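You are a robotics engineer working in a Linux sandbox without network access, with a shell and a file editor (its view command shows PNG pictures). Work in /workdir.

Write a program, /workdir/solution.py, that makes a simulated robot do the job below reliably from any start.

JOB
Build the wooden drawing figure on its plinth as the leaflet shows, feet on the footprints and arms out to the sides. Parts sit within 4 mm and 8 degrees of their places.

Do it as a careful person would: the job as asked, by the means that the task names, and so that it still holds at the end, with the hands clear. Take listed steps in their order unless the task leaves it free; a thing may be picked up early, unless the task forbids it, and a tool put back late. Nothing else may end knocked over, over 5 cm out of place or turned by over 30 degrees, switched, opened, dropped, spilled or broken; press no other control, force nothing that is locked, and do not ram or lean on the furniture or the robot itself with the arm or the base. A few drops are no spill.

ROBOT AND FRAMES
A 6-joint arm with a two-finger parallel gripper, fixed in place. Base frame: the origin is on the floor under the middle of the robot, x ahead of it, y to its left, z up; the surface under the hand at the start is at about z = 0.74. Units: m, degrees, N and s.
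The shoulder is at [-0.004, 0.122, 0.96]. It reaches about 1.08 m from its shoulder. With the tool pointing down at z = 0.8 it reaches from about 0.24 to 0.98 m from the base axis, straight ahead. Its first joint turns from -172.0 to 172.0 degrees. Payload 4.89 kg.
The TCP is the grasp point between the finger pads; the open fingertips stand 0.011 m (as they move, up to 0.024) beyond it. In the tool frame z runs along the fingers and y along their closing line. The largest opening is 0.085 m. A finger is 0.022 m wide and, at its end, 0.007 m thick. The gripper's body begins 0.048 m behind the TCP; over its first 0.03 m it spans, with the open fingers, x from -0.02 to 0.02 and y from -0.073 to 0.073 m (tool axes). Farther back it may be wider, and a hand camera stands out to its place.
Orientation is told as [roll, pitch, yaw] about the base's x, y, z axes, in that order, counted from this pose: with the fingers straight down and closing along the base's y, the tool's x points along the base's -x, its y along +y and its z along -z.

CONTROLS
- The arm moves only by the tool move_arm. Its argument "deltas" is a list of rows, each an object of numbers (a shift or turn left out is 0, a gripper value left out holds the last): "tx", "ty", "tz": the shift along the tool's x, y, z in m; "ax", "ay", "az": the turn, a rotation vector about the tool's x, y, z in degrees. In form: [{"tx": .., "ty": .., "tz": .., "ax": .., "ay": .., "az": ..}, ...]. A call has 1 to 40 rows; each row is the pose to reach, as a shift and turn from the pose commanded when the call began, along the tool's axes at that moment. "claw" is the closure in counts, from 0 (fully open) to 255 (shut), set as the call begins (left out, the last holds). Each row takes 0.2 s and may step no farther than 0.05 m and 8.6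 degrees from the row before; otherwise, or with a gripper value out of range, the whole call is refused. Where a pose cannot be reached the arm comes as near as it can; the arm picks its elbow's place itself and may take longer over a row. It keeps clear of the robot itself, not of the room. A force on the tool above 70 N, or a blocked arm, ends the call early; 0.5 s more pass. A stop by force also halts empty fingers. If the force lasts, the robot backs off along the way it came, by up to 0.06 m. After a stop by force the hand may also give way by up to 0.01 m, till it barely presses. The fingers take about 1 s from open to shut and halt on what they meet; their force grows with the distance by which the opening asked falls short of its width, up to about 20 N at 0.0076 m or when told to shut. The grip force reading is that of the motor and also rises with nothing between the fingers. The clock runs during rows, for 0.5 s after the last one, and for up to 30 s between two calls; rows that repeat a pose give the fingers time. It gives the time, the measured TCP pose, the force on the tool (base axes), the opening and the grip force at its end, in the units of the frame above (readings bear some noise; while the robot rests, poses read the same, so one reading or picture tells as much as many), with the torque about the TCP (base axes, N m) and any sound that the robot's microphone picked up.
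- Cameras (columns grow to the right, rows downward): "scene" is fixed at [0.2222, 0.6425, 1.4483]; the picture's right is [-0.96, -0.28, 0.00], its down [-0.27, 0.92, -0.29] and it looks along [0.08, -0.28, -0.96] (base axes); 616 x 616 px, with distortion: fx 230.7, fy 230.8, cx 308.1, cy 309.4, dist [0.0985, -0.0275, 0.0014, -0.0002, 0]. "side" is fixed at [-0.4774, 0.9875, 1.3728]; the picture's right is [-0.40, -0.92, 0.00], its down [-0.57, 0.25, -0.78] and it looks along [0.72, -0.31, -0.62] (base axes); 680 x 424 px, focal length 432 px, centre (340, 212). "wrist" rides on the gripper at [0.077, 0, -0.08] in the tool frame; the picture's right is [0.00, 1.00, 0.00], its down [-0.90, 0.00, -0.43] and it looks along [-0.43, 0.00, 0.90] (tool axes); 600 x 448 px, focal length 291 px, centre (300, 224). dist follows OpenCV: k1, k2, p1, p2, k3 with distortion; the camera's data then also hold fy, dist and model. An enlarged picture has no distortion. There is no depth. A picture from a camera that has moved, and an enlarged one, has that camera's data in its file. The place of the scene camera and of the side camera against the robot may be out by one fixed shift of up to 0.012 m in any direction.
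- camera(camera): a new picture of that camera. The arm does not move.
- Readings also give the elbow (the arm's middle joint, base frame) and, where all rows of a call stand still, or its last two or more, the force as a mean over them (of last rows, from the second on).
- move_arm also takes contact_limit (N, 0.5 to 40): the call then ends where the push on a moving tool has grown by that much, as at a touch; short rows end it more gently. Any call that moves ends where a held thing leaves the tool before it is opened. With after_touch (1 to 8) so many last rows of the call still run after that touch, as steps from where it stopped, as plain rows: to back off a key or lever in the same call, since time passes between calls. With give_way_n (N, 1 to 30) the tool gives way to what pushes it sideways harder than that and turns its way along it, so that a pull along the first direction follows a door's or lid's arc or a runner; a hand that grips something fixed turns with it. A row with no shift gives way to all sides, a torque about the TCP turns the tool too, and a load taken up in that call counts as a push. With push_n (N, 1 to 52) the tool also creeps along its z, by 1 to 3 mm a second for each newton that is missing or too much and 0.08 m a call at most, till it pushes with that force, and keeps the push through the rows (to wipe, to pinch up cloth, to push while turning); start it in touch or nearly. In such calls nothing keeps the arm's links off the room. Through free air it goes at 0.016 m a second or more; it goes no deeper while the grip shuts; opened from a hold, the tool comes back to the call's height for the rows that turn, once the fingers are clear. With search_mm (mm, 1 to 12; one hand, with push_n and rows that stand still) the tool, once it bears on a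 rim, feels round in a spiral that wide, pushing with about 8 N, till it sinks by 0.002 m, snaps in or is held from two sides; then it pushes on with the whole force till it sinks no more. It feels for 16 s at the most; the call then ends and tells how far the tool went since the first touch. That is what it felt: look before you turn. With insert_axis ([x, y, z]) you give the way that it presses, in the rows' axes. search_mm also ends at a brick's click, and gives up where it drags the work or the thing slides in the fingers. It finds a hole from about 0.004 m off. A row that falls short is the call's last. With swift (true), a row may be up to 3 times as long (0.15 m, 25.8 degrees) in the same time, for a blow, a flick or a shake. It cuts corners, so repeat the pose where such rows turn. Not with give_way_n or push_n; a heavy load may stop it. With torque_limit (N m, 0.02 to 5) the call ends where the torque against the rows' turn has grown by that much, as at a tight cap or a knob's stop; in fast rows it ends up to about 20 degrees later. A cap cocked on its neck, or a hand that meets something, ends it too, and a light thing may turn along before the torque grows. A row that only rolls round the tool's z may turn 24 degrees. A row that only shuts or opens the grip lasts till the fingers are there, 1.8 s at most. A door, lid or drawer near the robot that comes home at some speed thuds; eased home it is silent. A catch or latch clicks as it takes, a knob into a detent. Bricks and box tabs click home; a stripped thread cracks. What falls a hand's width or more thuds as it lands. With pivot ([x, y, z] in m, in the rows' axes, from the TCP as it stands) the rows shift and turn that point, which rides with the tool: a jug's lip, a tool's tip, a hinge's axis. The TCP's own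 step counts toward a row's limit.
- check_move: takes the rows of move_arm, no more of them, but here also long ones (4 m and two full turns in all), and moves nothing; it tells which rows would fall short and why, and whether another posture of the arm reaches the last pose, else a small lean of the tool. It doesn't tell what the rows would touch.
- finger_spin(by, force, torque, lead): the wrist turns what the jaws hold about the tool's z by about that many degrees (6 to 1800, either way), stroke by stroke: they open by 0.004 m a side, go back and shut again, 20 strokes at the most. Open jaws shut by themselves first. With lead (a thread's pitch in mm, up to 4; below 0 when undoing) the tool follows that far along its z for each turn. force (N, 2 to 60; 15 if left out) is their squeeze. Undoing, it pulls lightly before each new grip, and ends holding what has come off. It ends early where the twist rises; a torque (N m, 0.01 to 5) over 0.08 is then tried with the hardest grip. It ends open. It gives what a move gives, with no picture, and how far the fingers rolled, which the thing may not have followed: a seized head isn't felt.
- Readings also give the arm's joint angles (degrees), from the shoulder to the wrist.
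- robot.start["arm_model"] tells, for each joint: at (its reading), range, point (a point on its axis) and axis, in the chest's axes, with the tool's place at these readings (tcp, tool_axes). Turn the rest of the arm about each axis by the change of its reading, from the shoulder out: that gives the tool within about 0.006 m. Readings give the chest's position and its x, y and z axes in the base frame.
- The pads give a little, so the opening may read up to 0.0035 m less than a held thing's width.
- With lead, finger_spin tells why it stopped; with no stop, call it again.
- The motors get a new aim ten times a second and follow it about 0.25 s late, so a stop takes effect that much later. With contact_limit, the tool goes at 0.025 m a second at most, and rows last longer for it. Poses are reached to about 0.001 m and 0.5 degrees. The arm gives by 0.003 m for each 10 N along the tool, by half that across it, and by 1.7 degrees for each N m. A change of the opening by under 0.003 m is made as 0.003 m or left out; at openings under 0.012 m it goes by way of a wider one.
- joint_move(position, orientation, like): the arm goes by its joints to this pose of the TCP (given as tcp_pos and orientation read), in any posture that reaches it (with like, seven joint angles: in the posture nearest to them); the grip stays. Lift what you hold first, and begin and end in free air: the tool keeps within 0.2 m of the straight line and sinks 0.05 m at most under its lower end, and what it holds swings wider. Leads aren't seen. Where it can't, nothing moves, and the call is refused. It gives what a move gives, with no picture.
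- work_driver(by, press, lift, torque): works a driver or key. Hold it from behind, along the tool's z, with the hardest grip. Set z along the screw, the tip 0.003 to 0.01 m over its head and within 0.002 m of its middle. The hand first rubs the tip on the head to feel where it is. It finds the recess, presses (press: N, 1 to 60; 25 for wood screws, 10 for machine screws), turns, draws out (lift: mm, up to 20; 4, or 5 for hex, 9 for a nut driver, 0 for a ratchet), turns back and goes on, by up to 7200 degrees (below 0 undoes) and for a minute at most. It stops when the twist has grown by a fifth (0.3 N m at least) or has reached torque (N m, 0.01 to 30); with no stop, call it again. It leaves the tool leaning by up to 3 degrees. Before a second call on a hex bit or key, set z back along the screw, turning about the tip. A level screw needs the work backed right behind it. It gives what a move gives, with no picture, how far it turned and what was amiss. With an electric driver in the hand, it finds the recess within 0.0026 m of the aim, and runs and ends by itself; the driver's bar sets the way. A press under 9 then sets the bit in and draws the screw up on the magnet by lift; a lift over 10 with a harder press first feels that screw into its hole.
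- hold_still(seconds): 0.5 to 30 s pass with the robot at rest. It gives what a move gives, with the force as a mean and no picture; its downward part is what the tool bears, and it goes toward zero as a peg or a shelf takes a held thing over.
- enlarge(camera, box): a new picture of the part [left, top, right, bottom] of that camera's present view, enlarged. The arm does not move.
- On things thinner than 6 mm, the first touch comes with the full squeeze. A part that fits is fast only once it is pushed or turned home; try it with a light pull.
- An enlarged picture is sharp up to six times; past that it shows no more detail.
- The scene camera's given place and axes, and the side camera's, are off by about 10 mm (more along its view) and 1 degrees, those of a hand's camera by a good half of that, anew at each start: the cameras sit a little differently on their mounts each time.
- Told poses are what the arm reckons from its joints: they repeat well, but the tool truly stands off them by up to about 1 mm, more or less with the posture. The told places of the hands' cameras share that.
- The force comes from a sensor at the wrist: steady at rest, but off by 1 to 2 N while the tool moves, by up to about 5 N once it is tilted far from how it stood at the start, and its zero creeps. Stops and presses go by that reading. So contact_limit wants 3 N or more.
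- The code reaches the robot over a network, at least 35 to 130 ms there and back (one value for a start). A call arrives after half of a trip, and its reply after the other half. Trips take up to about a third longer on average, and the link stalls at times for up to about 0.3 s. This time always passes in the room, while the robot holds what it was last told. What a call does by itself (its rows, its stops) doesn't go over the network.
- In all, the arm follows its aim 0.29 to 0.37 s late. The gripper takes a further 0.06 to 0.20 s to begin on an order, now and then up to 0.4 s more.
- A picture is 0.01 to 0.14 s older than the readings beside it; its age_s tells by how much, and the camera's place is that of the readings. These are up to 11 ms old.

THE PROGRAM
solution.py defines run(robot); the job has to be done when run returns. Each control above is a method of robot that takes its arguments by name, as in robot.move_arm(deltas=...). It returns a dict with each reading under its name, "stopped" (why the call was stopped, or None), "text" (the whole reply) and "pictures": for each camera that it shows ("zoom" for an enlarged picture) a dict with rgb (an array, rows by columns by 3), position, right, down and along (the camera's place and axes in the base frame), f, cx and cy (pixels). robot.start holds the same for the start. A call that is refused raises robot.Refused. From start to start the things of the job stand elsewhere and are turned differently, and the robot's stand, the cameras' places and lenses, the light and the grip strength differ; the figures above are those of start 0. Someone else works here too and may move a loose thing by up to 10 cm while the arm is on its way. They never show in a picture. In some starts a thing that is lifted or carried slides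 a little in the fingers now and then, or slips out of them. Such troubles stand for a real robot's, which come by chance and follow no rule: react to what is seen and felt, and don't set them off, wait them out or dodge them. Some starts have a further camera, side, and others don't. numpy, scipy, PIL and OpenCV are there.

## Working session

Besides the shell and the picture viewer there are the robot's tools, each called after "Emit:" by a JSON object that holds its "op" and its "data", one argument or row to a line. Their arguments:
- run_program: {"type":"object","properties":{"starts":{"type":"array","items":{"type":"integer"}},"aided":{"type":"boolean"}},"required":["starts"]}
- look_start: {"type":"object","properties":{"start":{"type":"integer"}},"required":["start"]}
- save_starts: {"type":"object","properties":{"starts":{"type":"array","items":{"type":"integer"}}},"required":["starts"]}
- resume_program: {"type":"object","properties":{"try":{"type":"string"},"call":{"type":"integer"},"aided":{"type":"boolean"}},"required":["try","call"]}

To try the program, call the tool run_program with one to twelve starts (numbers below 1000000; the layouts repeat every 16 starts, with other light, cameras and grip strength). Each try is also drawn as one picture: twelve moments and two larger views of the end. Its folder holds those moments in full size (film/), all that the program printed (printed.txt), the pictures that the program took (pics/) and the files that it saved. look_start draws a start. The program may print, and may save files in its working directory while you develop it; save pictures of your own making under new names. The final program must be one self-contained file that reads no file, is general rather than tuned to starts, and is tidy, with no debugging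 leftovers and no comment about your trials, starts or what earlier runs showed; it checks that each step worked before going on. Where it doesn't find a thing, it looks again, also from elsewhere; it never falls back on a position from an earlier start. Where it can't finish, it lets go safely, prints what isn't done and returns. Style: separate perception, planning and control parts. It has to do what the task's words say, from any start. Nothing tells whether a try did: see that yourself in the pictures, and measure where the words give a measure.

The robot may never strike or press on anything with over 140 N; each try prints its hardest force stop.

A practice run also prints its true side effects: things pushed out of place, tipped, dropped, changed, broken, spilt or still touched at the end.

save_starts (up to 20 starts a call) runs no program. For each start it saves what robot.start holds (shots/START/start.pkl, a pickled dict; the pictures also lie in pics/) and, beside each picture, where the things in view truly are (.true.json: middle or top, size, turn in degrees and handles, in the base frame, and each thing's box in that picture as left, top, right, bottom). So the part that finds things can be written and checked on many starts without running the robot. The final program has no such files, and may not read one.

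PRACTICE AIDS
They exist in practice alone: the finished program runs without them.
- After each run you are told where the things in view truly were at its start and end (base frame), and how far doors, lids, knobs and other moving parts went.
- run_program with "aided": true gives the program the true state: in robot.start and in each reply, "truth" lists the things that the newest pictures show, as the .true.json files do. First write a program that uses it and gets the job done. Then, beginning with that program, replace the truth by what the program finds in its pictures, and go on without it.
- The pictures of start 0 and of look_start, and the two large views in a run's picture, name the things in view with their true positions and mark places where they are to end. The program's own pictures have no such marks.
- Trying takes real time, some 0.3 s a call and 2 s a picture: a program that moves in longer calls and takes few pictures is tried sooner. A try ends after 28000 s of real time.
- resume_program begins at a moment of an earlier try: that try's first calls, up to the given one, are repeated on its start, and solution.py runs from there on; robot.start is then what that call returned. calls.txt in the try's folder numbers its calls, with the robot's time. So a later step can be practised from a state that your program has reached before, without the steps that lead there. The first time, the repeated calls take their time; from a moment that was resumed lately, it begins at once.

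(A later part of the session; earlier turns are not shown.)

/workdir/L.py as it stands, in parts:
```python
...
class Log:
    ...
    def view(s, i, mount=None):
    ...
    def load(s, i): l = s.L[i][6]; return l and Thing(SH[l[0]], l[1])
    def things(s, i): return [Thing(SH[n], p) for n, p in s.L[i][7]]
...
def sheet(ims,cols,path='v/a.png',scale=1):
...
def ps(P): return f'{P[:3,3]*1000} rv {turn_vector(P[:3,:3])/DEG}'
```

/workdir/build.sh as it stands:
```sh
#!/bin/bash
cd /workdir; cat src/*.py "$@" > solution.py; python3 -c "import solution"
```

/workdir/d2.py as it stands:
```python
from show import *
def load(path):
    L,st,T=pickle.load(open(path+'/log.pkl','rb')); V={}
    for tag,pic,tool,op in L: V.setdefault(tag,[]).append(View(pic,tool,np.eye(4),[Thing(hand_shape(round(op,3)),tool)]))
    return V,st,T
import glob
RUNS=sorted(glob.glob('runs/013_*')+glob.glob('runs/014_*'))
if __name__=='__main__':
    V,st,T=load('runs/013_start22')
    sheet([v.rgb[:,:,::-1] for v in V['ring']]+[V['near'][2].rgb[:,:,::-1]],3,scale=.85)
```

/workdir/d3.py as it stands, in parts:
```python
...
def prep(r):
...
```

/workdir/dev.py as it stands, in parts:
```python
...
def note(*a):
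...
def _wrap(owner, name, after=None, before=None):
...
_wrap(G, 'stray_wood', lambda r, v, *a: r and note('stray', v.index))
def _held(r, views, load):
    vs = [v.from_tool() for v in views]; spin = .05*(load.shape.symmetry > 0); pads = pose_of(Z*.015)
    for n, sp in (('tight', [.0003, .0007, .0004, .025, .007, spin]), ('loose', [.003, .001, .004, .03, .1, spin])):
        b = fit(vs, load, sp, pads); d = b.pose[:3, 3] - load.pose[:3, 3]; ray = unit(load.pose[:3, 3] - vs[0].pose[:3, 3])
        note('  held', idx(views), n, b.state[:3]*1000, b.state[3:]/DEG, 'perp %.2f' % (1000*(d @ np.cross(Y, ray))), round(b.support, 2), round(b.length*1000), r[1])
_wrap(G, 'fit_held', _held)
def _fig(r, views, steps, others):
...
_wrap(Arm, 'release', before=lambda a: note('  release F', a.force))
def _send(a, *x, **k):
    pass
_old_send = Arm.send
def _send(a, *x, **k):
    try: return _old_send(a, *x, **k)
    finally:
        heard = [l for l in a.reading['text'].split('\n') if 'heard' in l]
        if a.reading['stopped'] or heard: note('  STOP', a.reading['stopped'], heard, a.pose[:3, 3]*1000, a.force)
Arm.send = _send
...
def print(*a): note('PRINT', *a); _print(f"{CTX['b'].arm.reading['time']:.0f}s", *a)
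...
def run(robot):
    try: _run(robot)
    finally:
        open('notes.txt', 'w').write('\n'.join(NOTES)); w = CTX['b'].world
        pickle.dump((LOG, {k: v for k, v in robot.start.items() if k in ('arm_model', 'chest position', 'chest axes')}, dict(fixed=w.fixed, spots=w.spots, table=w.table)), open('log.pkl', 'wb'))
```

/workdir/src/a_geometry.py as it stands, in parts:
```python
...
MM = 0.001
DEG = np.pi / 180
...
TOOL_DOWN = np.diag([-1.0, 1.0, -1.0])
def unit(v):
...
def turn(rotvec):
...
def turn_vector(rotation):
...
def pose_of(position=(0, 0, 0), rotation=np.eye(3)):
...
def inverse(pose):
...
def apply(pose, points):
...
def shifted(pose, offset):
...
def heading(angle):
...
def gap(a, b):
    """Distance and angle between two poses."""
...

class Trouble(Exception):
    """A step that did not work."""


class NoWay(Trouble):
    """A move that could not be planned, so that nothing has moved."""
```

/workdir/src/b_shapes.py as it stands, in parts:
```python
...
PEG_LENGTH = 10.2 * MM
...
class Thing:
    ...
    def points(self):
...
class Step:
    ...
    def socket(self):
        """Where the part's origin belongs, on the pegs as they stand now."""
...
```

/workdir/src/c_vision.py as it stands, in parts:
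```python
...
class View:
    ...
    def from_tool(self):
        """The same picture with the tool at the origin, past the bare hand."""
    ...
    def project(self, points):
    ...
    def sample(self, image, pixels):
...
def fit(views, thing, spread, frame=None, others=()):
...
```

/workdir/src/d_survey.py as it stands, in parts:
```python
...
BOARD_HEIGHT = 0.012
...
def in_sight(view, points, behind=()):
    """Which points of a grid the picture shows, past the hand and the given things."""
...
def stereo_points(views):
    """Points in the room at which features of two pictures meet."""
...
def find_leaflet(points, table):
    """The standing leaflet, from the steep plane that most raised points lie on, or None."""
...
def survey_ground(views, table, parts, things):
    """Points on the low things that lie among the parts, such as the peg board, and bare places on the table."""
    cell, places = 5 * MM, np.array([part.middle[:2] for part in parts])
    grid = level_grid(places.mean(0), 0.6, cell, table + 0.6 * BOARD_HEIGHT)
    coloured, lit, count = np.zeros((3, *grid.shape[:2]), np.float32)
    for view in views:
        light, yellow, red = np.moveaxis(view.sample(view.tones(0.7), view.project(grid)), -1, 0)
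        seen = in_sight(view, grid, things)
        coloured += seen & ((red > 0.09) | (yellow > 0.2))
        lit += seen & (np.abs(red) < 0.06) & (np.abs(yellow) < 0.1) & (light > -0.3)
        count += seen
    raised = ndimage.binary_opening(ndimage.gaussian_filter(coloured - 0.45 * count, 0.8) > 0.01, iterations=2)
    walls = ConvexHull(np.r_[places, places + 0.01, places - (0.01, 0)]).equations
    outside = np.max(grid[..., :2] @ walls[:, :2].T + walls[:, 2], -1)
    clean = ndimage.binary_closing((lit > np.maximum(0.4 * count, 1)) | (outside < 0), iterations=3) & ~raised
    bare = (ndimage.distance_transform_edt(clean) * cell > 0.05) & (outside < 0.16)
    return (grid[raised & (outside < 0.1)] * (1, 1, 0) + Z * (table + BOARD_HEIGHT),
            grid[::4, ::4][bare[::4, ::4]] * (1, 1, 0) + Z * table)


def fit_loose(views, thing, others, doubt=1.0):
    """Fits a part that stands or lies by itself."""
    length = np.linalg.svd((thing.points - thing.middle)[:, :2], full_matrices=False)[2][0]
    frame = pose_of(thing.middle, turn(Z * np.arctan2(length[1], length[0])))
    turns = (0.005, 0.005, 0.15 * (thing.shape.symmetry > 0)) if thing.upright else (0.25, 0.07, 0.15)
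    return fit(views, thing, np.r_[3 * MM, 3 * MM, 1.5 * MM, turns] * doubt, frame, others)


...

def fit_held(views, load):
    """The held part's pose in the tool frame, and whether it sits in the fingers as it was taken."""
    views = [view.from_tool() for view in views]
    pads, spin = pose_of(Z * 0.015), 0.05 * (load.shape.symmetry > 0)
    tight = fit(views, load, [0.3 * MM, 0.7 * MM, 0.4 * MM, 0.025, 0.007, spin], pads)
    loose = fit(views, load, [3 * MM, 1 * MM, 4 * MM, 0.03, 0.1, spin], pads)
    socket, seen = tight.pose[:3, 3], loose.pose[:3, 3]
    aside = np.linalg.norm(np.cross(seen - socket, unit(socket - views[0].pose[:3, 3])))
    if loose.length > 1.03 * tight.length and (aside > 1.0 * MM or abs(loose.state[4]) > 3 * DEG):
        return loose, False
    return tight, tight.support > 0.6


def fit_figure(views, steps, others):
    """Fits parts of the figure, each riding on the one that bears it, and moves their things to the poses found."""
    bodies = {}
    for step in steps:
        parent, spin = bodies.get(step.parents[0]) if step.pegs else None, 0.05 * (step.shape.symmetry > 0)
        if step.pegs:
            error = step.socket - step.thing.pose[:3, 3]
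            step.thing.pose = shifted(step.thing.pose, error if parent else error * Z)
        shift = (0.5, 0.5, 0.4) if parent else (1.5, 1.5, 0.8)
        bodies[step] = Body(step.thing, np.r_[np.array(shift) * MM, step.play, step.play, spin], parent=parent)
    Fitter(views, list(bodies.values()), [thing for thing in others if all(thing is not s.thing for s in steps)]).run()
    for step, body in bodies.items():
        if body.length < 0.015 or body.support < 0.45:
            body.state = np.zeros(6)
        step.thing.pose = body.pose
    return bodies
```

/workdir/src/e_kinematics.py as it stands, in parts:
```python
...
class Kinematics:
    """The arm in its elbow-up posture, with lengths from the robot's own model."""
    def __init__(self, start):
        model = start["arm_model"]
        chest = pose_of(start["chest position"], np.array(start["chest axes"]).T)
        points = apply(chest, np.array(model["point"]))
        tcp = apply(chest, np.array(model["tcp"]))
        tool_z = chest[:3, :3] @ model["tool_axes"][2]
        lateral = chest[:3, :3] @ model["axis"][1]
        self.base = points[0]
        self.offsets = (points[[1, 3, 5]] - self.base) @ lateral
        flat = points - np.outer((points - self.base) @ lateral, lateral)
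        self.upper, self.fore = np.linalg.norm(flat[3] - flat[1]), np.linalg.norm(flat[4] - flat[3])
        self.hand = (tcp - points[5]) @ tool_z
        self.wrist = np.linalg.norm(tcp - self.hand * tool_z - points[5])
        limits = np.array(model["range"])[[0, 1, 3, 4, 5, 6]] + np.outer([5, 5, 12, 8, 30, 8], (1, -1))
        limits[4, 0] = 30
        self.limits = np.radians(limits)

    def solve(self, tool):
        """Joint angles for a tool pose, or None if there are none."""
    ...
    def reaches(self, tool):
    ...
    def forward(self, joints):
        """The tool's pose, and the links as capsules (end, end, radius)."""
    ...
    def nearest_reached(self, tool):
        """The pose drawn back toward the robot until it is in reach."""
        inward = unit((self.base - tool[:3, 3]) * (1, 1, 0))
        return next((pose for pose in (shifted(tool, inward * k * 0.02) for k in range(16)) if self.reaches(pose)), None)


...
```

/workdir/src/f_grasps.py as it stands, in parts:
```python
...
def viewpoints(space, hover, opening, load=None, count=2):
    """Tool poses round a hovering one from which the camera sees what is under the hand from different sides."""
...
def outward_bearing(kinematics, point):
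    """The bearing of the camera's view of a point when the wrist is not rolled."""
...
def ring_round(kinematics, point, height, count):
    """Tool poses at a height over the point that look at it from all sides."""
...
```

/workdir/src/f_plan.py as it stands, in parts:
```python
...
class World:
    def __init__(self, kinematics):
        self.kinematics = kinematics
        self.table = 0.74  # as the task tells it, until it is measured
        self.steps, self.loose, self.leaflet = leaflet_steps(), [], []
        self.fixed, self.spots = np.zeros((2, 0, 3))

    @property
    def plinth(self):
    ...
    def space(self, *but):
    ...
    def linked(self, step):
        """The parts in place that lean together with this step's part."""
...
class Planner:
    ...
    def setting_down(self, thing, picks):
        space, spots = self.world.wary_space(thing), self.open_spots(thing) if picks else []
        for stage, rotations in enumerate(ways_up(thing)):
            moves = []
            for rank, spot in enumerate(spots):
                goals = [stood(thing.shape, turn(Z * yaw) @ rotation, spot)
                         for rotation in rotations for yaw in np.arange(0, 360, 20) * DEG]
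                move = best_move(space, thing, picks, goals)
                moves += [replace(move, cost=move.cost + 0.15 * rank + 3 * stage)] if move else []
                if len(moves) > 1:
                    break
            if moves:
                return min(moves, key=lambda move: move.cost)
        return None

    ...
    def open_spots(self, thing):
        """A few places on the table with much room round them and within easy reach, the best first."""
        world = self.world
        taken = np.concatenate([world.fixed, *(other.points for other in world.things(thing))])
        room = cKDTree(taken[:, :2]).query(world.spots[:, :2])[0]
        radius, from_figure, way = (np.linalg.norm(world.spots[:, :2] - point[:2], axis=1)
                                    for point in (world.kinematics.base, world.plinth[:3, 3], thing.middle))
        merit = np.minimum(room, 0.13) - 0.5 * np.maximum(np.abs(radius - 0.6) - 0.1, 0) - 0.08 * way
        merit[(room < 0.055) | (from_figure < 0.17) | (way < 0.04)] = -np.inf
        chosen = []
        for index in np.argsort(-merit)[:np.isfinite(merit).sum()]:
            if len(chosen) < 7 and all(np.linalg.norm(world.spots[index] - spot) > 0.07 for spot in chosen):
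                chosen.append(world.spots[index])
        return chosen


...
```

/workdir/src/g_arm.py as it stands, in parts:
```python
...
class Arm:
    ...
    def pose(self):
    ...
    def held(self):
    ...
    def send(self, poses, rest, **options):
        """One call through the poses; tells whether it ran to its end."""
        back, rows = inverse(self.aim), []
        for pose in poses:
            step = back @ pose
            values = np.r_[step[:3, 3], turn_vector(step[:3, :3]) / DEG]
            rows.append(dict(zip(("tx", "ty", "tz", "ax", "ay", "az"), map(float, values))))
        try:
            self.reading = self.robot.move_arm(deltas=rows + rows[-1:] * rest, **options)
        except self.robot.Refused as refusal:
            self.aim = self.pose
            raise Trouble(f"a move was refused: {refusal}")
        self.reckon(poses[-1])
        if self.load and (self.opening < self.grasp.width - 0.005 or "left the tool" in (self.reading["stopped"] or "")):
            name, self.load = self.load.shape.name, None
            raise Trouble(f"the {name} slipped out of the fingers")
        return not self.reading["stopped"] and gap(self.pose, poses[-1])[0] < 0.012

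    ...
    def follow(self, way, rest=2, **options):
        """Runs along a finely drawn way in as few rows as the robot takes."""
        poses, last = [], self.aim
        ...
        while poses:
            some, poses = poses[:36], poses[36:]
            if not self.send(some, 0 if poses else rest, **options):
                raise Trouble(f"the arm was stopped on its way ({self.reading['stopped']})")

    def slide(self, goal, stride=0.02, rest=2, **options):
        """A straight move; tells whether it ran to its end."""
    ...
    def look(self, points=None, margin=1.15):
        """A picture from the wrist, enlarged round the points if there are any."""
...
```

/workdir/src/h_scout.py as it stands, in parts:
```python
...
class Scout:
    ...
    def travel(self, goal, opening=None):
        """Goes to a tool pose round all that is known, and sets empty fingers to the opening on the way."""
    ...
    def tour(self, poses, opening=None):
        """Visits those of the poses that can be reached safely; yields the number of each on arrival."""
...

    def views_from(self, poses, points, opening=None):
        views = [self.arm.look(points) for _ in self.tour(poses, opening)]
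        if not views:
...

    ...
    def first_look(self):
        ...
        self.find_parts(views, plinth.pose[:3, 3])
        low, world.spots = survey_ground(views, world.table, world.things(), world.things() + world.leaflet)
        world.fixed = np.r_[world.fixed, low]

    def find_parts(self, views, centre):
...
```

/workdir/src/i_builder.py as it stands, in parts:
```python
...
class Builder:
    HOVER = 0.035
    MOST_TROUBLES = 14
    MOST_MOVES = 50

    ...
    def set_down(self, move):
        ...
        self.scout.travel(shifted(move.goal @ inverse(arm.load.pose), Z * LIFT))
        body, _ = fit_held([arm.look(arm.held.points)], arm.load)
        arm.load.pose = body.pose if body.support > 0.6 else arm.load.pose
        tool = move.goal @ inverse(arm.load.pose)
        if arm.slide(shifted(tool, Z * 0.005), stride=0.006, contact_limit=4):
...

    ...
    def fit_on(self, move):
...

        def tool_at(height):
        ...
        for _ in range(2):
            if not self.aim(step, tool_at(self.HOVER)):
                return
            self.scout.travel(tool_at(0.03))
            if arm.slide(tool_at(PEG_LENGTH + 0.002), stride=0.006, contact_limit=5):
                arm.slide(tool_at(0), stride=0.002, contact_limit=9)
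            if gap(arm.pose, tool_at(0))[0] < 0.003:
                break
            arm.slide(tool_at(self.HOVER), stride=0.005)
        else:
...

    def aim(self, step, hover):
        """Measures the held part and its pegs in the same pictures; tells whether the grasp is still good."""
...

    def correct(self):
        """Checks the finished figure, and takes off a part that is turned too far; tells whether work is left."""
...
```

```bash
cd /workdir; cat > q.py <<'EOF'
from L import *
for r,c,ids in (('014_start7',(.2016,.6394,.7414),(136,137,138,139)),('014_start6',(.34,.36,.739),(160,161,162,163))):
    g=Log(r)
    for p in ring_round(g.kin,np.array(c),.41,7): print(ps(p),g.kin.solve(p)/DEG, round(np.hypot(*(p[:2,3]-g.kin.base[:2])),3))
    for i in ids: print(i,g.L[i][0],ps(g.L[i][2]))
print(g.start['arm_model']['range'], g.kin.base)
EOF
python3 q.py; grep -rn "check_move" --include=*.py . | grep -v "^./runs" | head -5
```

```text
[ 175.07  762.13 1151.4 ] rv [119.5  131.59  -3.13] [ 71.79  46.33  22.05  65.63  91.21 156.3 ] 0.771
[ -32.72  745.9  1151.4 ] rv [ 49.65 159.96  -5.66] [ 90.27  49.2   16.29  57.99 100.65 125.45] 0.752
[  25.36  590.47 1151.4 ] rv [-23.9  175.41   0.63] [81.41 11.12 76.84 89.18 92.74 65.87] 0.592
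[  80.06  372.52 1151.4 ] rv [-91.31 141.92  10.4 ] [ 65.94 -27.23 113.3   99.06  90.1    0.42] 0.373
[ 280.39  474.33 1151.4 ] rv [-150.85   95.15    3.95] [ 48.92   0.75  88.36  90.3   87.25 -66.57] 0.523
[ 485.53  566.05 1151.4 ] rv [-175.82   22.34   20.03] [  38.56   33.98   42.95   69.03   79.64 -127.68] 0.708
[ 343.22  727.02 1151.4 ] rv [170.5   54.6   -4.46] [  58.46   49.31   16.45   63.     88.83 -157.08] 0.78
136 search/review/advance [ 175.2  762.4 1151.1] rv [119.51 131.56  -3.35]
137 search/review/advance [ -33.1  745.8 1151.7] rv [ 49.87 159.75  -5.45]
138 search/review/advance [  25.7  590.  1151.3] rv [-24.2  175.4    1.09]
139 views_from/check_plinth/review [  10.3  548.6 1086. ] rv [-37.17 164.13   4.19]
[ 402.15  532.02 1149.  ] rv [145.88 102.4   -3.82] [ 45.52  19.26  65.75  82.28  91.25 155.42] 0.633
[ 192.77  613.62 1149.  ] rv [ 84.06 146.    -9.58] [ 69.39  23.19  59.7   74.58 100.03 129.99] 0.628
[ 159.8   391.33 1149.  ] rv [ 15.22 176.36  -0.4 ] [ 58.09 -15.22 102.51  88.42  92.78  67.93] 0.404
[ 340.43  177.09 1149.  ] rv [-125.91  125.61    3.3 ] [  6.05 -26.96 109.45  82.8   87.02 -84.08] 0.332
[ 565.09  172.03 1149.  ] rv [-164.12   59.51   18.7 ] [   0.33    7.77   79.16   76.93   81.65 -140.54] 0.533
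[ 520.05  392.19 1149.  ] rv [178.97  15.87  -4.69] [  27.29   14.91   71.44   83.49   89.12 -162.87] 0.604
160 search/review/advance [ 401.4  531.  1149.4] rv [145.96 102.2   -3.95]
161 search/review/advance [ 192.2  612.3 1149.5] rv [ 84.08 145.74  -9.28]
162 search/review/advance [ 158.9  390.3 1149.2] rv [ 15.26 176.15  -0.43]
163 views_from/check_plinth/review [  44.2  656.6 1085. ] rv [-36.27 164.12   4.16]
[[-170.0, 170.0], [-95.0, 112.0], [0.0, 0.0], [2.0, 164.0], [-66.0, 273.0], [-170.0, 170.0], [-175.0, 175.0]] [ 0.06 -0.    0.96]
```

```bash
cd /workdir; cat > exp8.py <<'EOF'

def run(robot):
    arm=Arm(robot); kin=Kinematics(robot.start); out=[]
    def rows(poses):
        back=inverse(arm.aim); R=[]
        for p in poses:
            s=back@p; R.append(dict(zip(("tx","ty","tz","ax","ay","az"),map(float,np.r_[s[:3,3],turn_vector(s[:3,:3])/DEG]))))
        return R
    for pan in (0,40,80,115):
      for h in (.80,.95,1.15,1.25):
        for r in (.25,.30,.35,.40,.45,.5):
          for turned in (0,90,-90,150):
            place=kin.base*(1,1,0)+heading(pan*DEG)*r+Z*h
            p=pose_of(place,turn(Z*(outward_bearing(kin,place)+turned*DEG))@TOOL_DOWN)
            if not kin.reaches(p): continue
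            J=np.linspace(kin.solve(arm.aim),kin.solve(p),9)[1:]
            try: t=robot.check_move(deltas=rows([kin.forward(j)[0] for j in J]))['text']
            except Exception as e: t='EXC '+str(e)
            out.append((pan,h,r,turned,kin.solve(p),t))
    import pickle; pickle.dump(out,open('cm.pkl','wb'))
EOF
./build.sh exp8.py
```

```text
(no output)
```

Emit:
{"op": "run_program", "data": {
  "starts": [7],
  "aided": true
}}

```text
start 7: the program ran to its end; ended at 46 s after 340 calls; force stops 0; side effects: none; picture: runs/015_start7/film.png
truly, at the start (base frame, m): wooden foot middle [0.097, 0.591, 0.757], turned 54.0 degrees; wooden foot middle [-0.002, 0.761, 0.757], turned -1.0 degrees; wooden shin middle [0.137, 0.791, 0.775], turned 89.0 degrees; wooden shin middle [0.259, 0.536, 0.787], turned 68.0 degrees; wooden thigh middle [0.514, 0.459, 0.779], turned 133.0 degrees; wooden thigh middle [0.441, 0.575, 0.779], turned 135.0 degrees; wooden pelvis middle [0.247, 0.758, 0.767], turned -46.0 degrees; wooden chest middle [-0.017, 0.594, 0.779], turned -38.0 degrees; wooden head middle [0.198, 0.815, 0.76], turned -26.0 degrees; wooden upper arm middle [0.329, 0.678, 0.753], turned -6.0 degrees; wooden upper arm middle [0.424, 0.316, 0.753], turned 51.0 degrees; wooden forearm middle [0.345, 0.46, 0.787], turned -36.0 degrees; wooden forearm middle [0.423, 0.477, 0.787], turned -36.0 degrees; peg board middle [0.342, 0.5, 0.751], turned -36.0 degrees; figure plinth middle [0.201, 0.64, 0.755], turned -45.0 degrees; leaflet middle [0.478, 0.775, 0.873], turned -44.0 degrees
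truly, at the end (base frame, m): wooden foot middle [0.097, 0.591, 0.757], turned 54.0 degrees; wooden foot middle [-0.002, 0.761, 0.757], turned -1.0 degrees; wooden shin middle [0.137, 0.791, 0.775], turned 89.0 degrees; wooden shin middle [0.259, 0.536, 0.787], turned 68.0 degrees; wooden thigh middle [0.514, 0.459, 0.779], turned 133.0 degrees; wooden thigh middle [0.441, 0.575, 0.779], turned 135.0 degrees; wooden pelvis middle [0.247, 0.758, 0.767], turned -46.0 degrees; wooden chest middle [-0.017, 0.594, 0.779], turned -38.0 degrees; wooden head middle [0.198, 0.815, 0.76], turned -26.0 degrees; wooden upper arm middle [0.329, 0.678, 0.753], turned -6.0 degrees; wooden upper arm middle [0.424, 0.316, 0.753], turned 51.0 degrees; wooden forearm middle [0.345, 0.46, 0.787], turned -36.0 degrees; wooden forearm middle [0.423, 0.477, 0.787], turned -36.0 degrees; peg board middle [0.342, 0.5, 0.751], turned -36.0 degrees; figure plinth middle [0.201, 0.64, 0.755], turned -45.0 degrees; leaflet middle [0.478, 0.775, 0.873], turned -44.0 degrees
```

```bash
cd /workdir; cat > q.py <<'EOF'
import pickle,numpy as np,re,collections
np.set_printoptions(precision=0,suppress=True)
O=pickle.load(open('runs/015_start7/cm.pkl','rb'))
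C=collections.Counter(re.sub(r'[-\d.]+','#',o[-1])[:420] for o in O)
for k,n in C.most_common(6): print(n,k,'\n')
ok=C.most_common(1)[0][0]
for h in (.8,.95,1.15,1.25):
  print('h',h)
  for pan in (0,40,80,115):
    print('  pan',pan,' '.join(f"{r}:"+''.join('.' if re.sub(r'[-\d.]+','#',o[-1])[:420]==ok else 'X' for o in O if o[:3]==(pan,h,r)).ljust(4) for r in (.25,.3,.35,.4,.45,.5)))
EOF
python3 q.py
```

```text
227 every row is in reach 

15 would fall short: row #, #, # (row #: the arm would meet the robot's body; short by # m and # degrees; another posture of the arm reaches the last pose) 

13 would fall short: row #, # (row #: joint # at its end (# is at the shoulder); short by # m and # degrees; another posture of the arm reaches the last pose) 

13 would fall short: row #, #, # (row #: the arm would meet the robot's body; short by # m and # degrees; no clear posture reaches the last pose from here; it does with the tool turned by [#, #, #] degrees about the base axes) 

12 would fall short: row #, #, # (row #: joint # at its end (# is at the shoulder); short by # m and # degrees; another posture of the arm reaches the last pose) 

10 would fall short: row #, #, #, # (row #: the arm would meet the robot's body; short by # m and # degrees; no clear posture reaches the last pose from here; it does with the tool turned by [#, #, #] degrees about the base axes) 

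h 0.8
  pan 0 0.25:     0.3:     0.35:.... 0.4:.... 0.45:.... 0.5:....
  pan 40 0.25:     0.3:     0.35:.... 0.4:.... 0.45:.... 0.5:....
  pan 80 0.25:     0.3:     0.35:...X 0.4:...X 0.45:...X 0.5:...X
  pan 115 0.25:     0.3:     0.35:.X.X 0.4:.X.X 0.45:.X.X 0.5:.X.X
h 0.95
  pan 0 0.25:...  0.3:.... 0.35:.... 0.4:.... 0.45:.... 0.5:....
  pan 40 0.25:...  0.3:.... 0.35:.... 0.4:.... 0.45:.... 0.5:....
  pan 80 0.25:XXX  0.3:XXXX 0.35:XXXX 0.4:...X 0.45:...X 0.5:...X
  pan 115 0.25:XXX  0.3:XXXX 0.35:XXXX 0.4:XXXX 0.45:.X.X 0.5:.X.X
h 1.15
  pan 0 0.25:...  0.3:.... 0.35:.... 0.4:.... 0.45:.... 0.5:....
  pan 40 0.25:...  0.3:.... 0.35:.... 0.4:.... 0.45:.... 0.5:....
  pan 80 0.25:XXX  0.3:XXXX 0.35:XXXX 0.4:...X 0.45:...X 0.5:...X
  pan 115 0.25:XXX  0.3:XXXX 0.35:XXXX 0.4:XXXX 0.45:XXXX 0.5:.X.X
h 1.25
  pan 0 0.25:...  0.3:.... 0.35:.... 0.4:.... 0.45:.... 0.5:....
  pan 40 0.25:...  0.3:.... 0.35:.... 0.4:.... 0.45:.... 0.5:....
  pan 80 0.25:XXX  0.3:XXXX 0.35:XXXX 0.4:...X 0.45:...X 0.5:...X
  pan 115 0.25:XXX  0.3:XXXX 0.35:XXXX 0.4:XXXX 0.45:.X.X 0.5:.X.X
```

```bash
cd /workdir; cat > q.py <<'EOF'
import pickle,numpy as np,re,collections
np.set_printoptions(precision=0,suppress=True)
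O=pickle.load(open('runs/015_start7/cm.pkl','rb'))
from L import *
g=Log('014_start7'); j0=g.kin.solve(g.L[0][2]); print(j0/DEG)
for o in O:
    if 'short' in o[-1] and (o[3]==0 or (o[2]==.5 and o[1]==.95)): print(o[:4],o[4]/DEG,re.sub(r'would fall short: |degrees.*','',o[-1]))
EOF
python3 q.py
```

```text
[34.05 -0.22 89.15 88.93 90.   -3.25]
(80, 0.95, 0.25, 0) [ 47.59 -39.21 143.57 104.36  90.   -20.41] row 5, 6, 7, 8 (row 5: the arm would meet the robot's body; short by 0.042 m and 9.0 
(80, 0.95, 0.3, 0) [ 53.47 -27.41 139.16 111.74  90.   -14.53] row 6, 7, 8 (row 6: the arm would meet the robot's body; short by 0.03 m and 7.0 
(80, 0.95, 0.35, 0) [ 57.49 -17.58 133.78 116.2   90.   -10.51] row 8 (row 8: the arm would meet the robot's body; short by 0.022 m and 5.0 
(80, 0.95, 0.5, 150) [  64.45    5.33  113.84  119.17   90.   -153.55] row 7, 8 (row 7: joint 6 at its end (1 is at the shoulder); short by 0.008 m and 54.0 
(80, 1.15, 0.25, 0) [ 47.59 -39.   113.95  74.95  90.   -20.41] row 5, 6, 7, 8 (row 5: the arm would meet the robot's body; short by 0.044 m and 9.0 
(80, 1.15, 0.3, 0) [ 53.47 -30.82 110.96  80.14  90.   -14.53] row 5, 6, 7, 8 (row 5: the arm would meet the robot's body; short by 0.013 m and 3.0 
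(80, 1.15, 0.35, 0) [ 57.49 -23.06 107.05  83.99  90.   -10.51] row 6, 7, 8 (row 6: the arm would meet the robot's body; short by 0.006 m and 1.0 
(80, 1.25, 0.25, 0) [ 47.59 -33.95  96.69  62.74  90.   -20.41] row 5, 6, 7, 8 (row 5: the arm would meet the robot's body; short by 0.025 m and 4.0 
(80, 1.25, 0.3, 0) [ 53.47 -26.92  93.92  67.    90.   -14.53] row 6, 7, 8 (row 6: the arm would meet the robot's body; short by 0.038 m and 7.0 
(80, 1.25, 0.35, 0) [ 57.49 -20.02  90.22  70.2   90.   -10.51] row 7, 8 (row 7: the arm would meet the robot's body; short by 0.022 m and 4.0 
(115, 0.95, 0.25, 0) [ 82.59 -39.21 143.57 104.36  90.   -20.41] row 4, 5, 6, 7, 8 (row 4: the arm would meet the robot's body; short by 0.031 m and 6.0 
(115, 0.95, 0.3, 0) [ 88.47 -27.41 139.16 111.74  90.   -14.53] row 6, 7, 8 (row 6: the arm would meet the robot's body; short by 0.056 m and 12.0 
(115, 0.95, 0.35, 0) [ 92.49 -17.58 133.78 116.2   90.   -10.51] row 7, 8 (row 7: the arm would meet the robot's body; short by 0.053 m and 11.0 
(115, 0.95, 0.4, 0) [ 95.43  -9.11 127.7  118.59  90.    -7.57] row 8 (row 8: the arm would meet the robot's body; short by 0.022 m and 5.0 
(115, 0.95, 0.5, 90) [ 99.45   5.33 113.84 119.17  90.   -93.55] row 8 (row 8: joint 6 at its end (1 is at the shoulder); short by 0.02 m and 89.0 
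(115, 0.95, 0.5, 150) [  99.45    5.33  113.84  119.17   90.   -153.55] row 6, 7, 8 (row 6: joint 6 at its end (1 is at the shoulder); short by 0.018 m and 76.0 
(115, 1.15, 0.25, 0) [ 82.59 -39.   113.95  74.95  90.   -20.41] row 4, 5, 6, 7, 8 (row 4: the arm would meet the robot's body; short by 0.033 m and 6.0 
(115, 1.15, 0.3, 0) [ 88.47 -30.82 110.96  80.14  90.   -14.53] row 5, 6, 7, 8 (row 5: the arm would meet the robot's body; short by 0.04 m and 8.0 
(115, 1.15, 0.35, 0) [ 92.49 -23.06 107.05  83.99  90.   -10.51] row 6, 7, 8 (row 6: the arm would meet the robot's body; short by 0.041 m and 8.0 
(115, 1.15, 0.4, 0) [ 95.43 -15.62 102.29  86.67  90.    -7.57] row 7, 8 (row 7: the arm would meet the robot's body; short by 0.046 m and 9.0 
(115, 1.15, 0.45, 0) [97.68 -8.42 96.71 88.29 90.   -5.32] row 8 (row 8: the arm would meet the robot's body; short by 0.027 m and 5.0 
(115, 1.25, 0.25, 0) [ 82.59 -33.95  96.69  62.74  90.   -20.41] row 5, 6, 7, 8 (row 5: the arm would meet the robot's body; short by 0.071 m and 13.0 
(115, 1.25, 0.3, 0) [ 88.47 -26.92  93.92  67.    90.   -14.53] row 6, 7, 8 (row 6: the arm would meet the robot's body; short by 0.062 m and 11.0 
(115, 1.25, 0.35, 0) [ 92.49 -20.02  90.22  70.2   90.   -10.51] row 6, 7, 8 (row 6: the arm would meet the robot's body; short by 0.019 m and 3.0 
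(115, 1.25, 0.4, 0) [ 95.43 -13.17  85.61  72.44  90.    -7.57] row 7, 8 (row 7: the arm would meet the robot's body; short by 0.016 m and 3.0 
```

View /workdir/start0/pics/000_side.png

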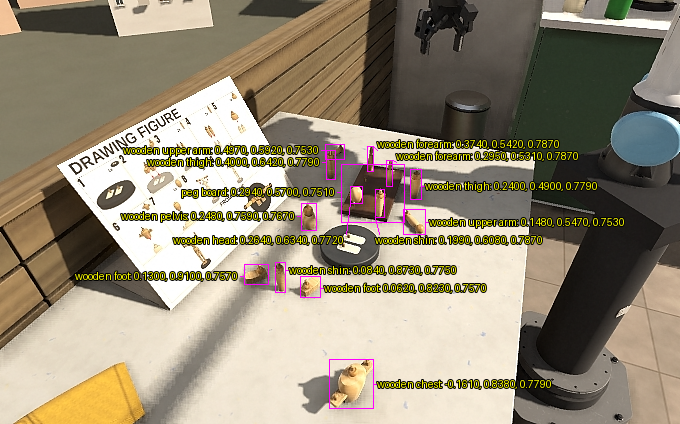

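```bash
cd /workdir; cat > q.py <<'EOF'
from L import *
import d3
ims=[]
def mosaic(V,P,extra=None):
    s=np.arange(-.75,.75,.0025); x,y=np.meshgrid(s,-np.arange(-.5,.6,.0025)+.1)
    G=apply(P,np.dstack([x,y,0*x])); st=[]
    for v in V:
        c=v.sample(v.rgb,v.project(G)).astype(float); c[~in_sight(v,G)]=np.nan; st.append(c)
    im=np.nan_to_num(np.nanmedian(st,0))[...,::-1].astype(np.uint8).copy()
    for k in np.arange(-.7,.71,.1): cv2.line(im,(int((k+.75)/.0025),0),(int((k+.75)/.0025),6),(0,0,255)); cv2.line(im,(0,int((.6-k)/.0025)),(6,int((.6-k)/.0025)),(0,0,255))
    if extra is not None:
        for p in apply(inverse(P),extra): cv2.circle(im,(int((p[0]+.75)/.0025),int((.6-p[1])/.0025)),1,(0,255,0))
    return im
for r in ('014_start6','014_start7'):
    g=Log(r); P=g.things(70)[0].pose
    ims.append(mosaic([g.view(i,g.L[70][3]) for i in range(2,18,2)],P,g.misc['spots']))
for r in d3.RUNS[:4]:
    V,st,T,P=d3.prep(r); ims.append(mosaic(V['ring'],P))
sheet(ims,3,scale=.8)
EOF
python3 q.py 2>&1 | tail -3
```

```text
/workdir/q.py:9: RuntimeWarning: All-NaN slice encountered
  im=np.nan_to_num(np.nanmedian(st,0))[...,::-1].astype(np.uint8).copy()
```

View /workdir/v/a.png

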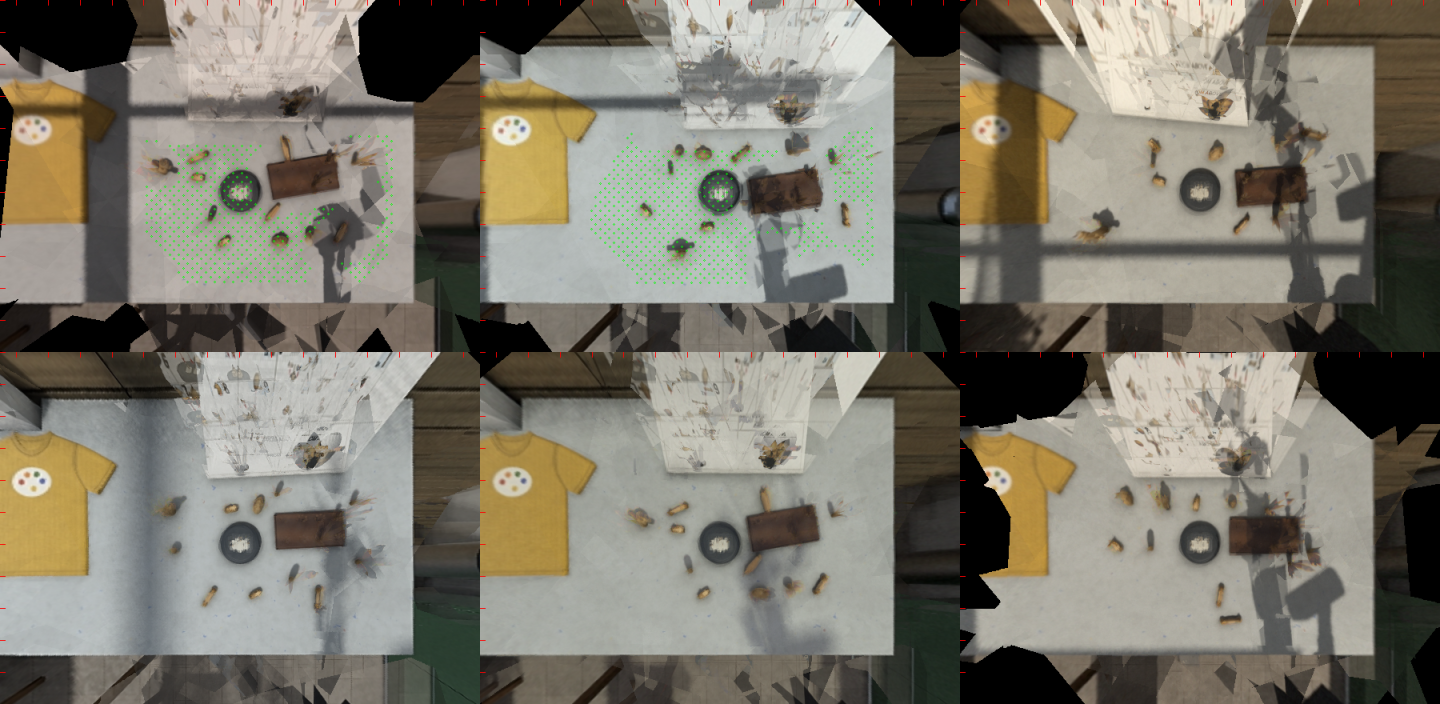

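```bash
cd /workdir; python3 - <<'EOF'
import re
def sub(path, old, new, count=1):
    s=open(path).read(); assert old in s, (path, old[:60]); open(path,'w').write(s.replace(old,new,count))
sub('src/a_geometry.py','"""A move that could not be planned, so that nothing has moved."""','"""A move that could not be made, with nothing touched."""')
sub('src/e_kinematics.py','''        limits[4, 0] = 30
''','''        limits[1, 0] = -4  # leaning farther back, the upper arm meets the robot's body
        limits[4, 0] = 30
''')
sub('src/e_kinematics.py','''        """The pose drawn back toward the robot until it is in reach."""
        inward = unit((self.base - tool[:3, 3]) * (1, 1, 0))
        return next((pose for pose in (shifted(tool, inward * k * 0.02) for k in range(16)) if self.reaches(pose)), None)
''','''        """The pose moved toward the robot or away from it until it is in reach, or None."""
        inward = unit((self.base - tool[:3, 3]) * (1, 1, 0))
        poses = (shifted(tool, inward * k * 0.02) for k in sorted(range(-15, 16), key=abs))
        return next((pose for pose in poses if self.reaches(pose)), None)
''')
sub('src/g_arm.py','''        if self.load and (self.opening < self.grasp.width - 0.005 or "left the tool" in (self.reading["stopped"] or "")):''',
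'''        if self.load and (self.opening < 0.003 or "left the tool" in (self.reading["stopped"] or "")):''')
sub('src/g_arm.py','''            some, poses = poses[:36], poses[36:]
            if not self.send(some, 0 if poses else rest, **options):
                raise Trouble(f"the arm was stopped on its way ({self.reading['stopped']})")
''','''            some = list(itertools.takewhile(lambda pose: gap(self.aim, pose)[1] < 165 * DEG, poses[:36]))
            poses = poses[len(some):]
            if not self.send(some, 0 if poses else rest, **options):
                if self.reading["stopped"]:
                    raise Trouble(f"the arm was stopped on its way ({self.reading['stopped']})")
                raise NoWay("the arm fell short")
''')
s=open('src/d_survey.py').read()
a=s.index('def fit_held'); b=s.index('def fit_figure')
s=s[:a]+'''def fit_held(view, load):
    """The held part's pose in the tool frame, and whether it sits in the fingers as it was taken."""
    views, pads, spin = [view.from_tool()], pose_of(Z * 0.015), 0.05 * (load.shape.symmetry > 0)
    tight = fit(views, load, [0.3 * MM, 0.7 * MM, 0.4 * MM, 0.025, 0.007, spin], pads)
    starts = [np.eye(4)]
    if tight.support < 0.8:
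        starts += [pads @ pose_of((x, 0, z), turn(Y * angle * DEG)) @ inverse(pads) for angle in range(-15, 16, 5)
                   for x, z in ((0, 0), (0.003, 0.002), (-0.003, -0.002), (-0.003, 0.004), (0, 0.007), (0, 0.012))]
    loose = max((fit(views, Thing(load.shape, start @ load.pose), [1.5 * MM, 0.7 * MM, 1.5 * MM, 0.025, 0.03, spin], pads)
                 for start in starts), key=lambda body: body.support * body.length)
    moved, ray = (loose.pose - tight.pose)[:3, 3], unit(tight.pose[:3, 3] - views[0].pose[:3, 3])
    slid = np.linalg.norm(np.cross(moved, ray)) > 0.9 * MM or abs(moved @ ray) > 2.5 * MM or gap(loose.pose, tight.pose)[1] > 2.5 * DEG
    if slid and loose.support > tight.support + 0.03:
        return loose, False
    return tight, tight.support > 0.6


'''+s[b:]
a=s.index('    walls = ConvexHull'); b=s.index('def fit_loose')
s=s[:a]+'''    outside = -inset(grid[..., :2], np.r_[places, places + 0.01, places - (0.01, 0)])
    clean = ndimage.binary_closing((lit > np.maximum(0.4 * count, 1)) | (outside < 0), iterations=3) & ~raised
    room = ndimage.distance_transform_edt(clean) * cell
    bare = ((room > 0.05) & (outside < 0.16))[::4, ::4]
    patches = ndimage.label(room > 0.02)[0]
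    top = grid[np.isin(patches, patches[(outside < 0) & (patches > 0)])]
    return (grid[raised & (outside < 0.1)] * (1, 1, 0) + Z * (table + BOARD_HEIGHT),
            grid[::4, ::4][bare] * (1, 1, 0) + Z * table, np.r_[top[:, :2], places])


'''+s[b:]
s=s.replace('"""Points on the low things that lie among the parts, such as the peg board, and bare places on the table."""','"""Points on the low things among the parts, such as the peg board; bare places; and points all over the table."""')
open('src/d_survey.py','w').write(s)
sub('src/a_geometry.py','''class Trouble(''','''def inset(points, area):
    """How far level points lie inside the convex hull of the area's points."""
    walls = ConvexHull(area).equations
    return -np.max(points @ walls[:, :2].T + walls[:, 2], -1)


class Trouble(''')
sub('src/h_scout.py','''        low, world.spots = survey_ground(views, world.table, world.things(), world.things() + world.leaflet)
        world.fixed = np.r_[world.fixed, low]
''','''        low, world.spots, top = survey_ground(views, world.table, world.things(), world.things() + world.leaflet)
        world.fixed, world.margins = np.r_[world.fixed, low], inset(world.spots[:, :2], top)
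''')
sub('src/f_plan.py','''        self.fixed, self.spots = np.zeros((2, 0, 3))
''','''        self.fixed, self.spots = np.zeros((2, 0, 3))
        self.margins = np.zeros(0)  # from each bare spot to the table's edge
''')
sub('src/f_plan.py','''        """A few places on the table with much room round them and within easy reach, the best first."""''','''        """A few places with room round them, far from the table's edge and within easy reach, the best first."""''')
sub('src/f_plan.py','''        merit = np.minimum(room, 0.13) - 0.5 * np.maximum(np.abs(radius - 0.6) - 0.1, 0) - 0.08 * way
''','''        merit = (np.minimum(room, 0.1) + 0.5 * np.minimum(world.margins, 0.25) - 0.1 * from_figure - 0.05 * way
                 - 0.5 * np.maximum(np.abs(radius - 0.65) - 0.15, 0))
''')
sub('src/f_plan.py','''cost=move.cost + 0.15 * rank + 3 * stage''','''cost=move.cost + 0.3 * rank + 3 * stage''')
s=open('src/i_builder.py').read()
s=s.replace('''        body, _ = fit_held([arm.look(arm.held.points)], arm.load)
        arm.load.pose = body.pose if body.support > 0.6 else arm.load.pose
''','''        self.check_grasp()
''')
s=s.replace('''            if not self.aim(step, tool_at(self.HOVER)):
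                return
            self.scout.travel(tool_at(0.03))
            if arm.slide(tool_at(PEG_LENGTH + 0.002), stride=0.006, contact_limit=5):
                arm.slide(tool_at(0), stride=0.002, contact_limit=9)
''','''            self.aim(step, tool_at(self.HOVER))
            self.scout.travel(tool_at(0.03))
            if not self.check_grasp() and self.regrasps[step] < 3:
                print(f"The {step.name} has slid in the fingers.")
                self.regrasps[step] += 1
                return
            arm.send([tool_at(height * MM) for height in self.DESCENT], 2, contact_limit=9)
''')
s=s.replace('''    MOST_TROUBLES''','''    DESCENT = (25, 20, 16, 13, 11, 9, 7, 5, 3, 1.5, 0)  # mm over the seat
    MOST_TROUBLES''',1)
a=s.index('    def aim(self'); b=s.index('    def correct')
s=s[:a]+'''    def check_grasp(self):
        """Measures the part in the fingers; tells whether it sits there as it was taken."""
        arm = self.arm
        body, firm = fit_held(arm.look(arm.held.points, 1.3), arm.load)
        if body.support > 0.55:
            arm.load.pose = body.pose
        return firm

    def aim(self, step, hover):
        """Measures the pegs for the held part from beside its place."""
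        arm, world = self.arm, self.world
        steps = [other for other in world.steps if any(other in world.linked(parent) for parent in step.parents)]
        bearers = np.concatenate([parent.thing.points for parent in step.parents])
        views = self.scout.views_from(viewpoints(world.space(), hover, arm.opening, arm.load),
                                      bearers[bearers[:, 2] > step.socket[2] - 0.06], margin=1.4)
        bodies = fit_figure(views, steps, world.things())
        if any(bodies[parent].support < 0.5 for parent in step.parents):
            raise Trouble(f"the peg for the {step.name} is not where it was")

'''+s[b:]
open('src/i_builder.py','w').write(s)
sub('src/h_scout.py','''    def views_from(self, poses, points, opening=None):
        views = [self.arm.look(points) for _ in self.tour(poses, opening)]''','''    def views_from(self, poses, points, opening=None, margin=1.15):
        views = [self.arm.look(points, margin) for _ in self.tour(poses, opening)]''')
s=open('dev.py').read()
a=s.index('def _held'); b=s.index("_wrap(G, 'fit_held'")
s=s[:a]+'''def _held(r, view, load):
    vs = [view.from_tool()]; spin = .05*(load.shape.symmetry > 0); pads = pose_of(Z*.015)
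    for n, sp in (('tight', [.0003, .0007, .0004, .025, .007, spin]), ('loose', [.0015, .0007, .0015, .025, .03, spin])):
        b = fit(vs, load, sp, pads); d = b.pose[:3, 3] - load.pose[:3, 3]; ray = unit(load.pose[:3, 3] - vs[0].pose[:3, 3])
        note('  held', view.index, n, b.state[:3]*1000, b.state[3:]/DEG, 'perp %.2f ray %.2f' % (1000*(d @ np.cross(Y, ray)), 1000*(d@ray)), round(b.support, 2), round(b.length*1000))
    if not r[1]: note('  SLID', ps(inverse(pads) @ r[0].pose @ inverse(load.pose) @ pads), round(r[0].support, 2))
'''+s[b:]
s=s.replace('''def _send(a, *x, **k):
    pass
''','')
s=s.replace('''def _send(a, *x, **k):
    try: return _old_send(a, *x, **k)
''','''def _send(a, *x, **k):
    f0 = a.force
    try:
        r = _old_send(a, *x, **k)
        if k.get('contact_limit') == 9: note('  INSERT err', (a.pose - x[0][-1])[:3, 3]*1000, 'dF tool', a.pose[:3, :3].T @ (a.force - f0))
        if not r and not a.reading['stopped']: note('  SHORT', ps(x[0][-1]), ps(a.pose), a.reading['text'][:300])
        return r
''')
s=s.replace("if a.reading['stopped'] or heard: note('  STOP', a.reading['stopped'], heard,","if a.reading['stopped'] or heard: note('  STOP', str(a.reading['stopped'])[:60], heard, round(a.opening, 4),")
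s=s.replace("spots=w.spots,","spots=w.spots, margins=w.margins,")
open('dev.py','w').write(s)
EOF
cat > q.py <<'EOF'
from L import *
for r in ('014_start6','014_start7'):
    g=Log(r); T=g.things(64); P=T[0].pose
    V=[g.view(i,g.L[70][3]) for i in range(2,18,2)]
    for v in V: v.white=g.L[70][4]
    lf=find_leaflet(stereo_points(V),P[2,3])
    low,spots,top=survey_ground(V,P[2,3],T,T+[lf]); loc=apply(inverse(P),np.c_[top,0*top[:,0]])
    print(loc.min(0),loc.max(0))
    w=World(g.kin); w.table=P[2,3]; w.steps[0].thing=T[0]; w.loose=T[1:]; w.fixed=g.misc['fixed']; w.spots=spots; w.margins=inset(spots[:,:2],top)
    print([tuple(np.round(apply(inverse(P),s)[:2],2)) for s in Planner(w).open_spots(T[3])])
g=Log('014_start6')
for i in (67,72,85,86,87,108,129):
    t0=time.time(); b,f=fit_held(g.view(i),g.load(i)); print(i,f,ps(b.pose),round(b.support,2),round(time.time()-t0,2))
EOF
python3 q.py; ./build.sh dev.py
```

```text
[-0.33 -0.32 -0.74] [ 0.51  0.21 -0.74]
[(np.float64(0.25), np.float64(-0.07)), (np.float64(-0.18), np.float64(-0.15)), (np.float64(0.03), np.float64(-0.17)), (np.float64(-0.19), np.float64(-0.08)), (np.float64(-0.16), np.float64(-0.22)), (np.float64(0.02), np.float64(-0.24)), (np.float64(-0.25), np.float64(-0.17))]
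[-0.6  -0.32 -0.74] [ 0.51  0.29 -0.74]
[(np.float64(-0.18), np.float64(-0.0)), (np.float64(-0.15), np.float64(-0.09)), (np.float64(-0.32), np.float64(-0.11)), (np.float64(-0.25), np.float64(0.04)), (np.float64(0.05), np.float64(-0.17)), (np.float64(-0.26), np.float64(-0.17)), (np.float64(0.12), np.float64(-0.13))]
67 True [16.    0.02 47.46] rv [   0.12 -159.47    0.07] 0.75 0.92
72 True [  5.63 -24.59  20.51] rv [-122.1  -122.25   10.75] 0.77 0.63
85 False [-3.07 -9.99 28.16] rv [179.15   0.84  -4.52] 0.84 0.43
86 False [-4.26 -9.96 26.27] rv [179.59   0.38   9.2 ] 0.89 0.43
87 True [ -4.92 -10.08  27.27] rv [-179.8     0.1    -8.38] 0.96 0.03
108 True [-29.35   0.09  33.95] rv [-150.83    1.06  -97.99] 0.94 0.03
129 True [41.58 -0.1  17.28] rv [ 97.36 -52.21 -90.11] 0.78 0.47
```

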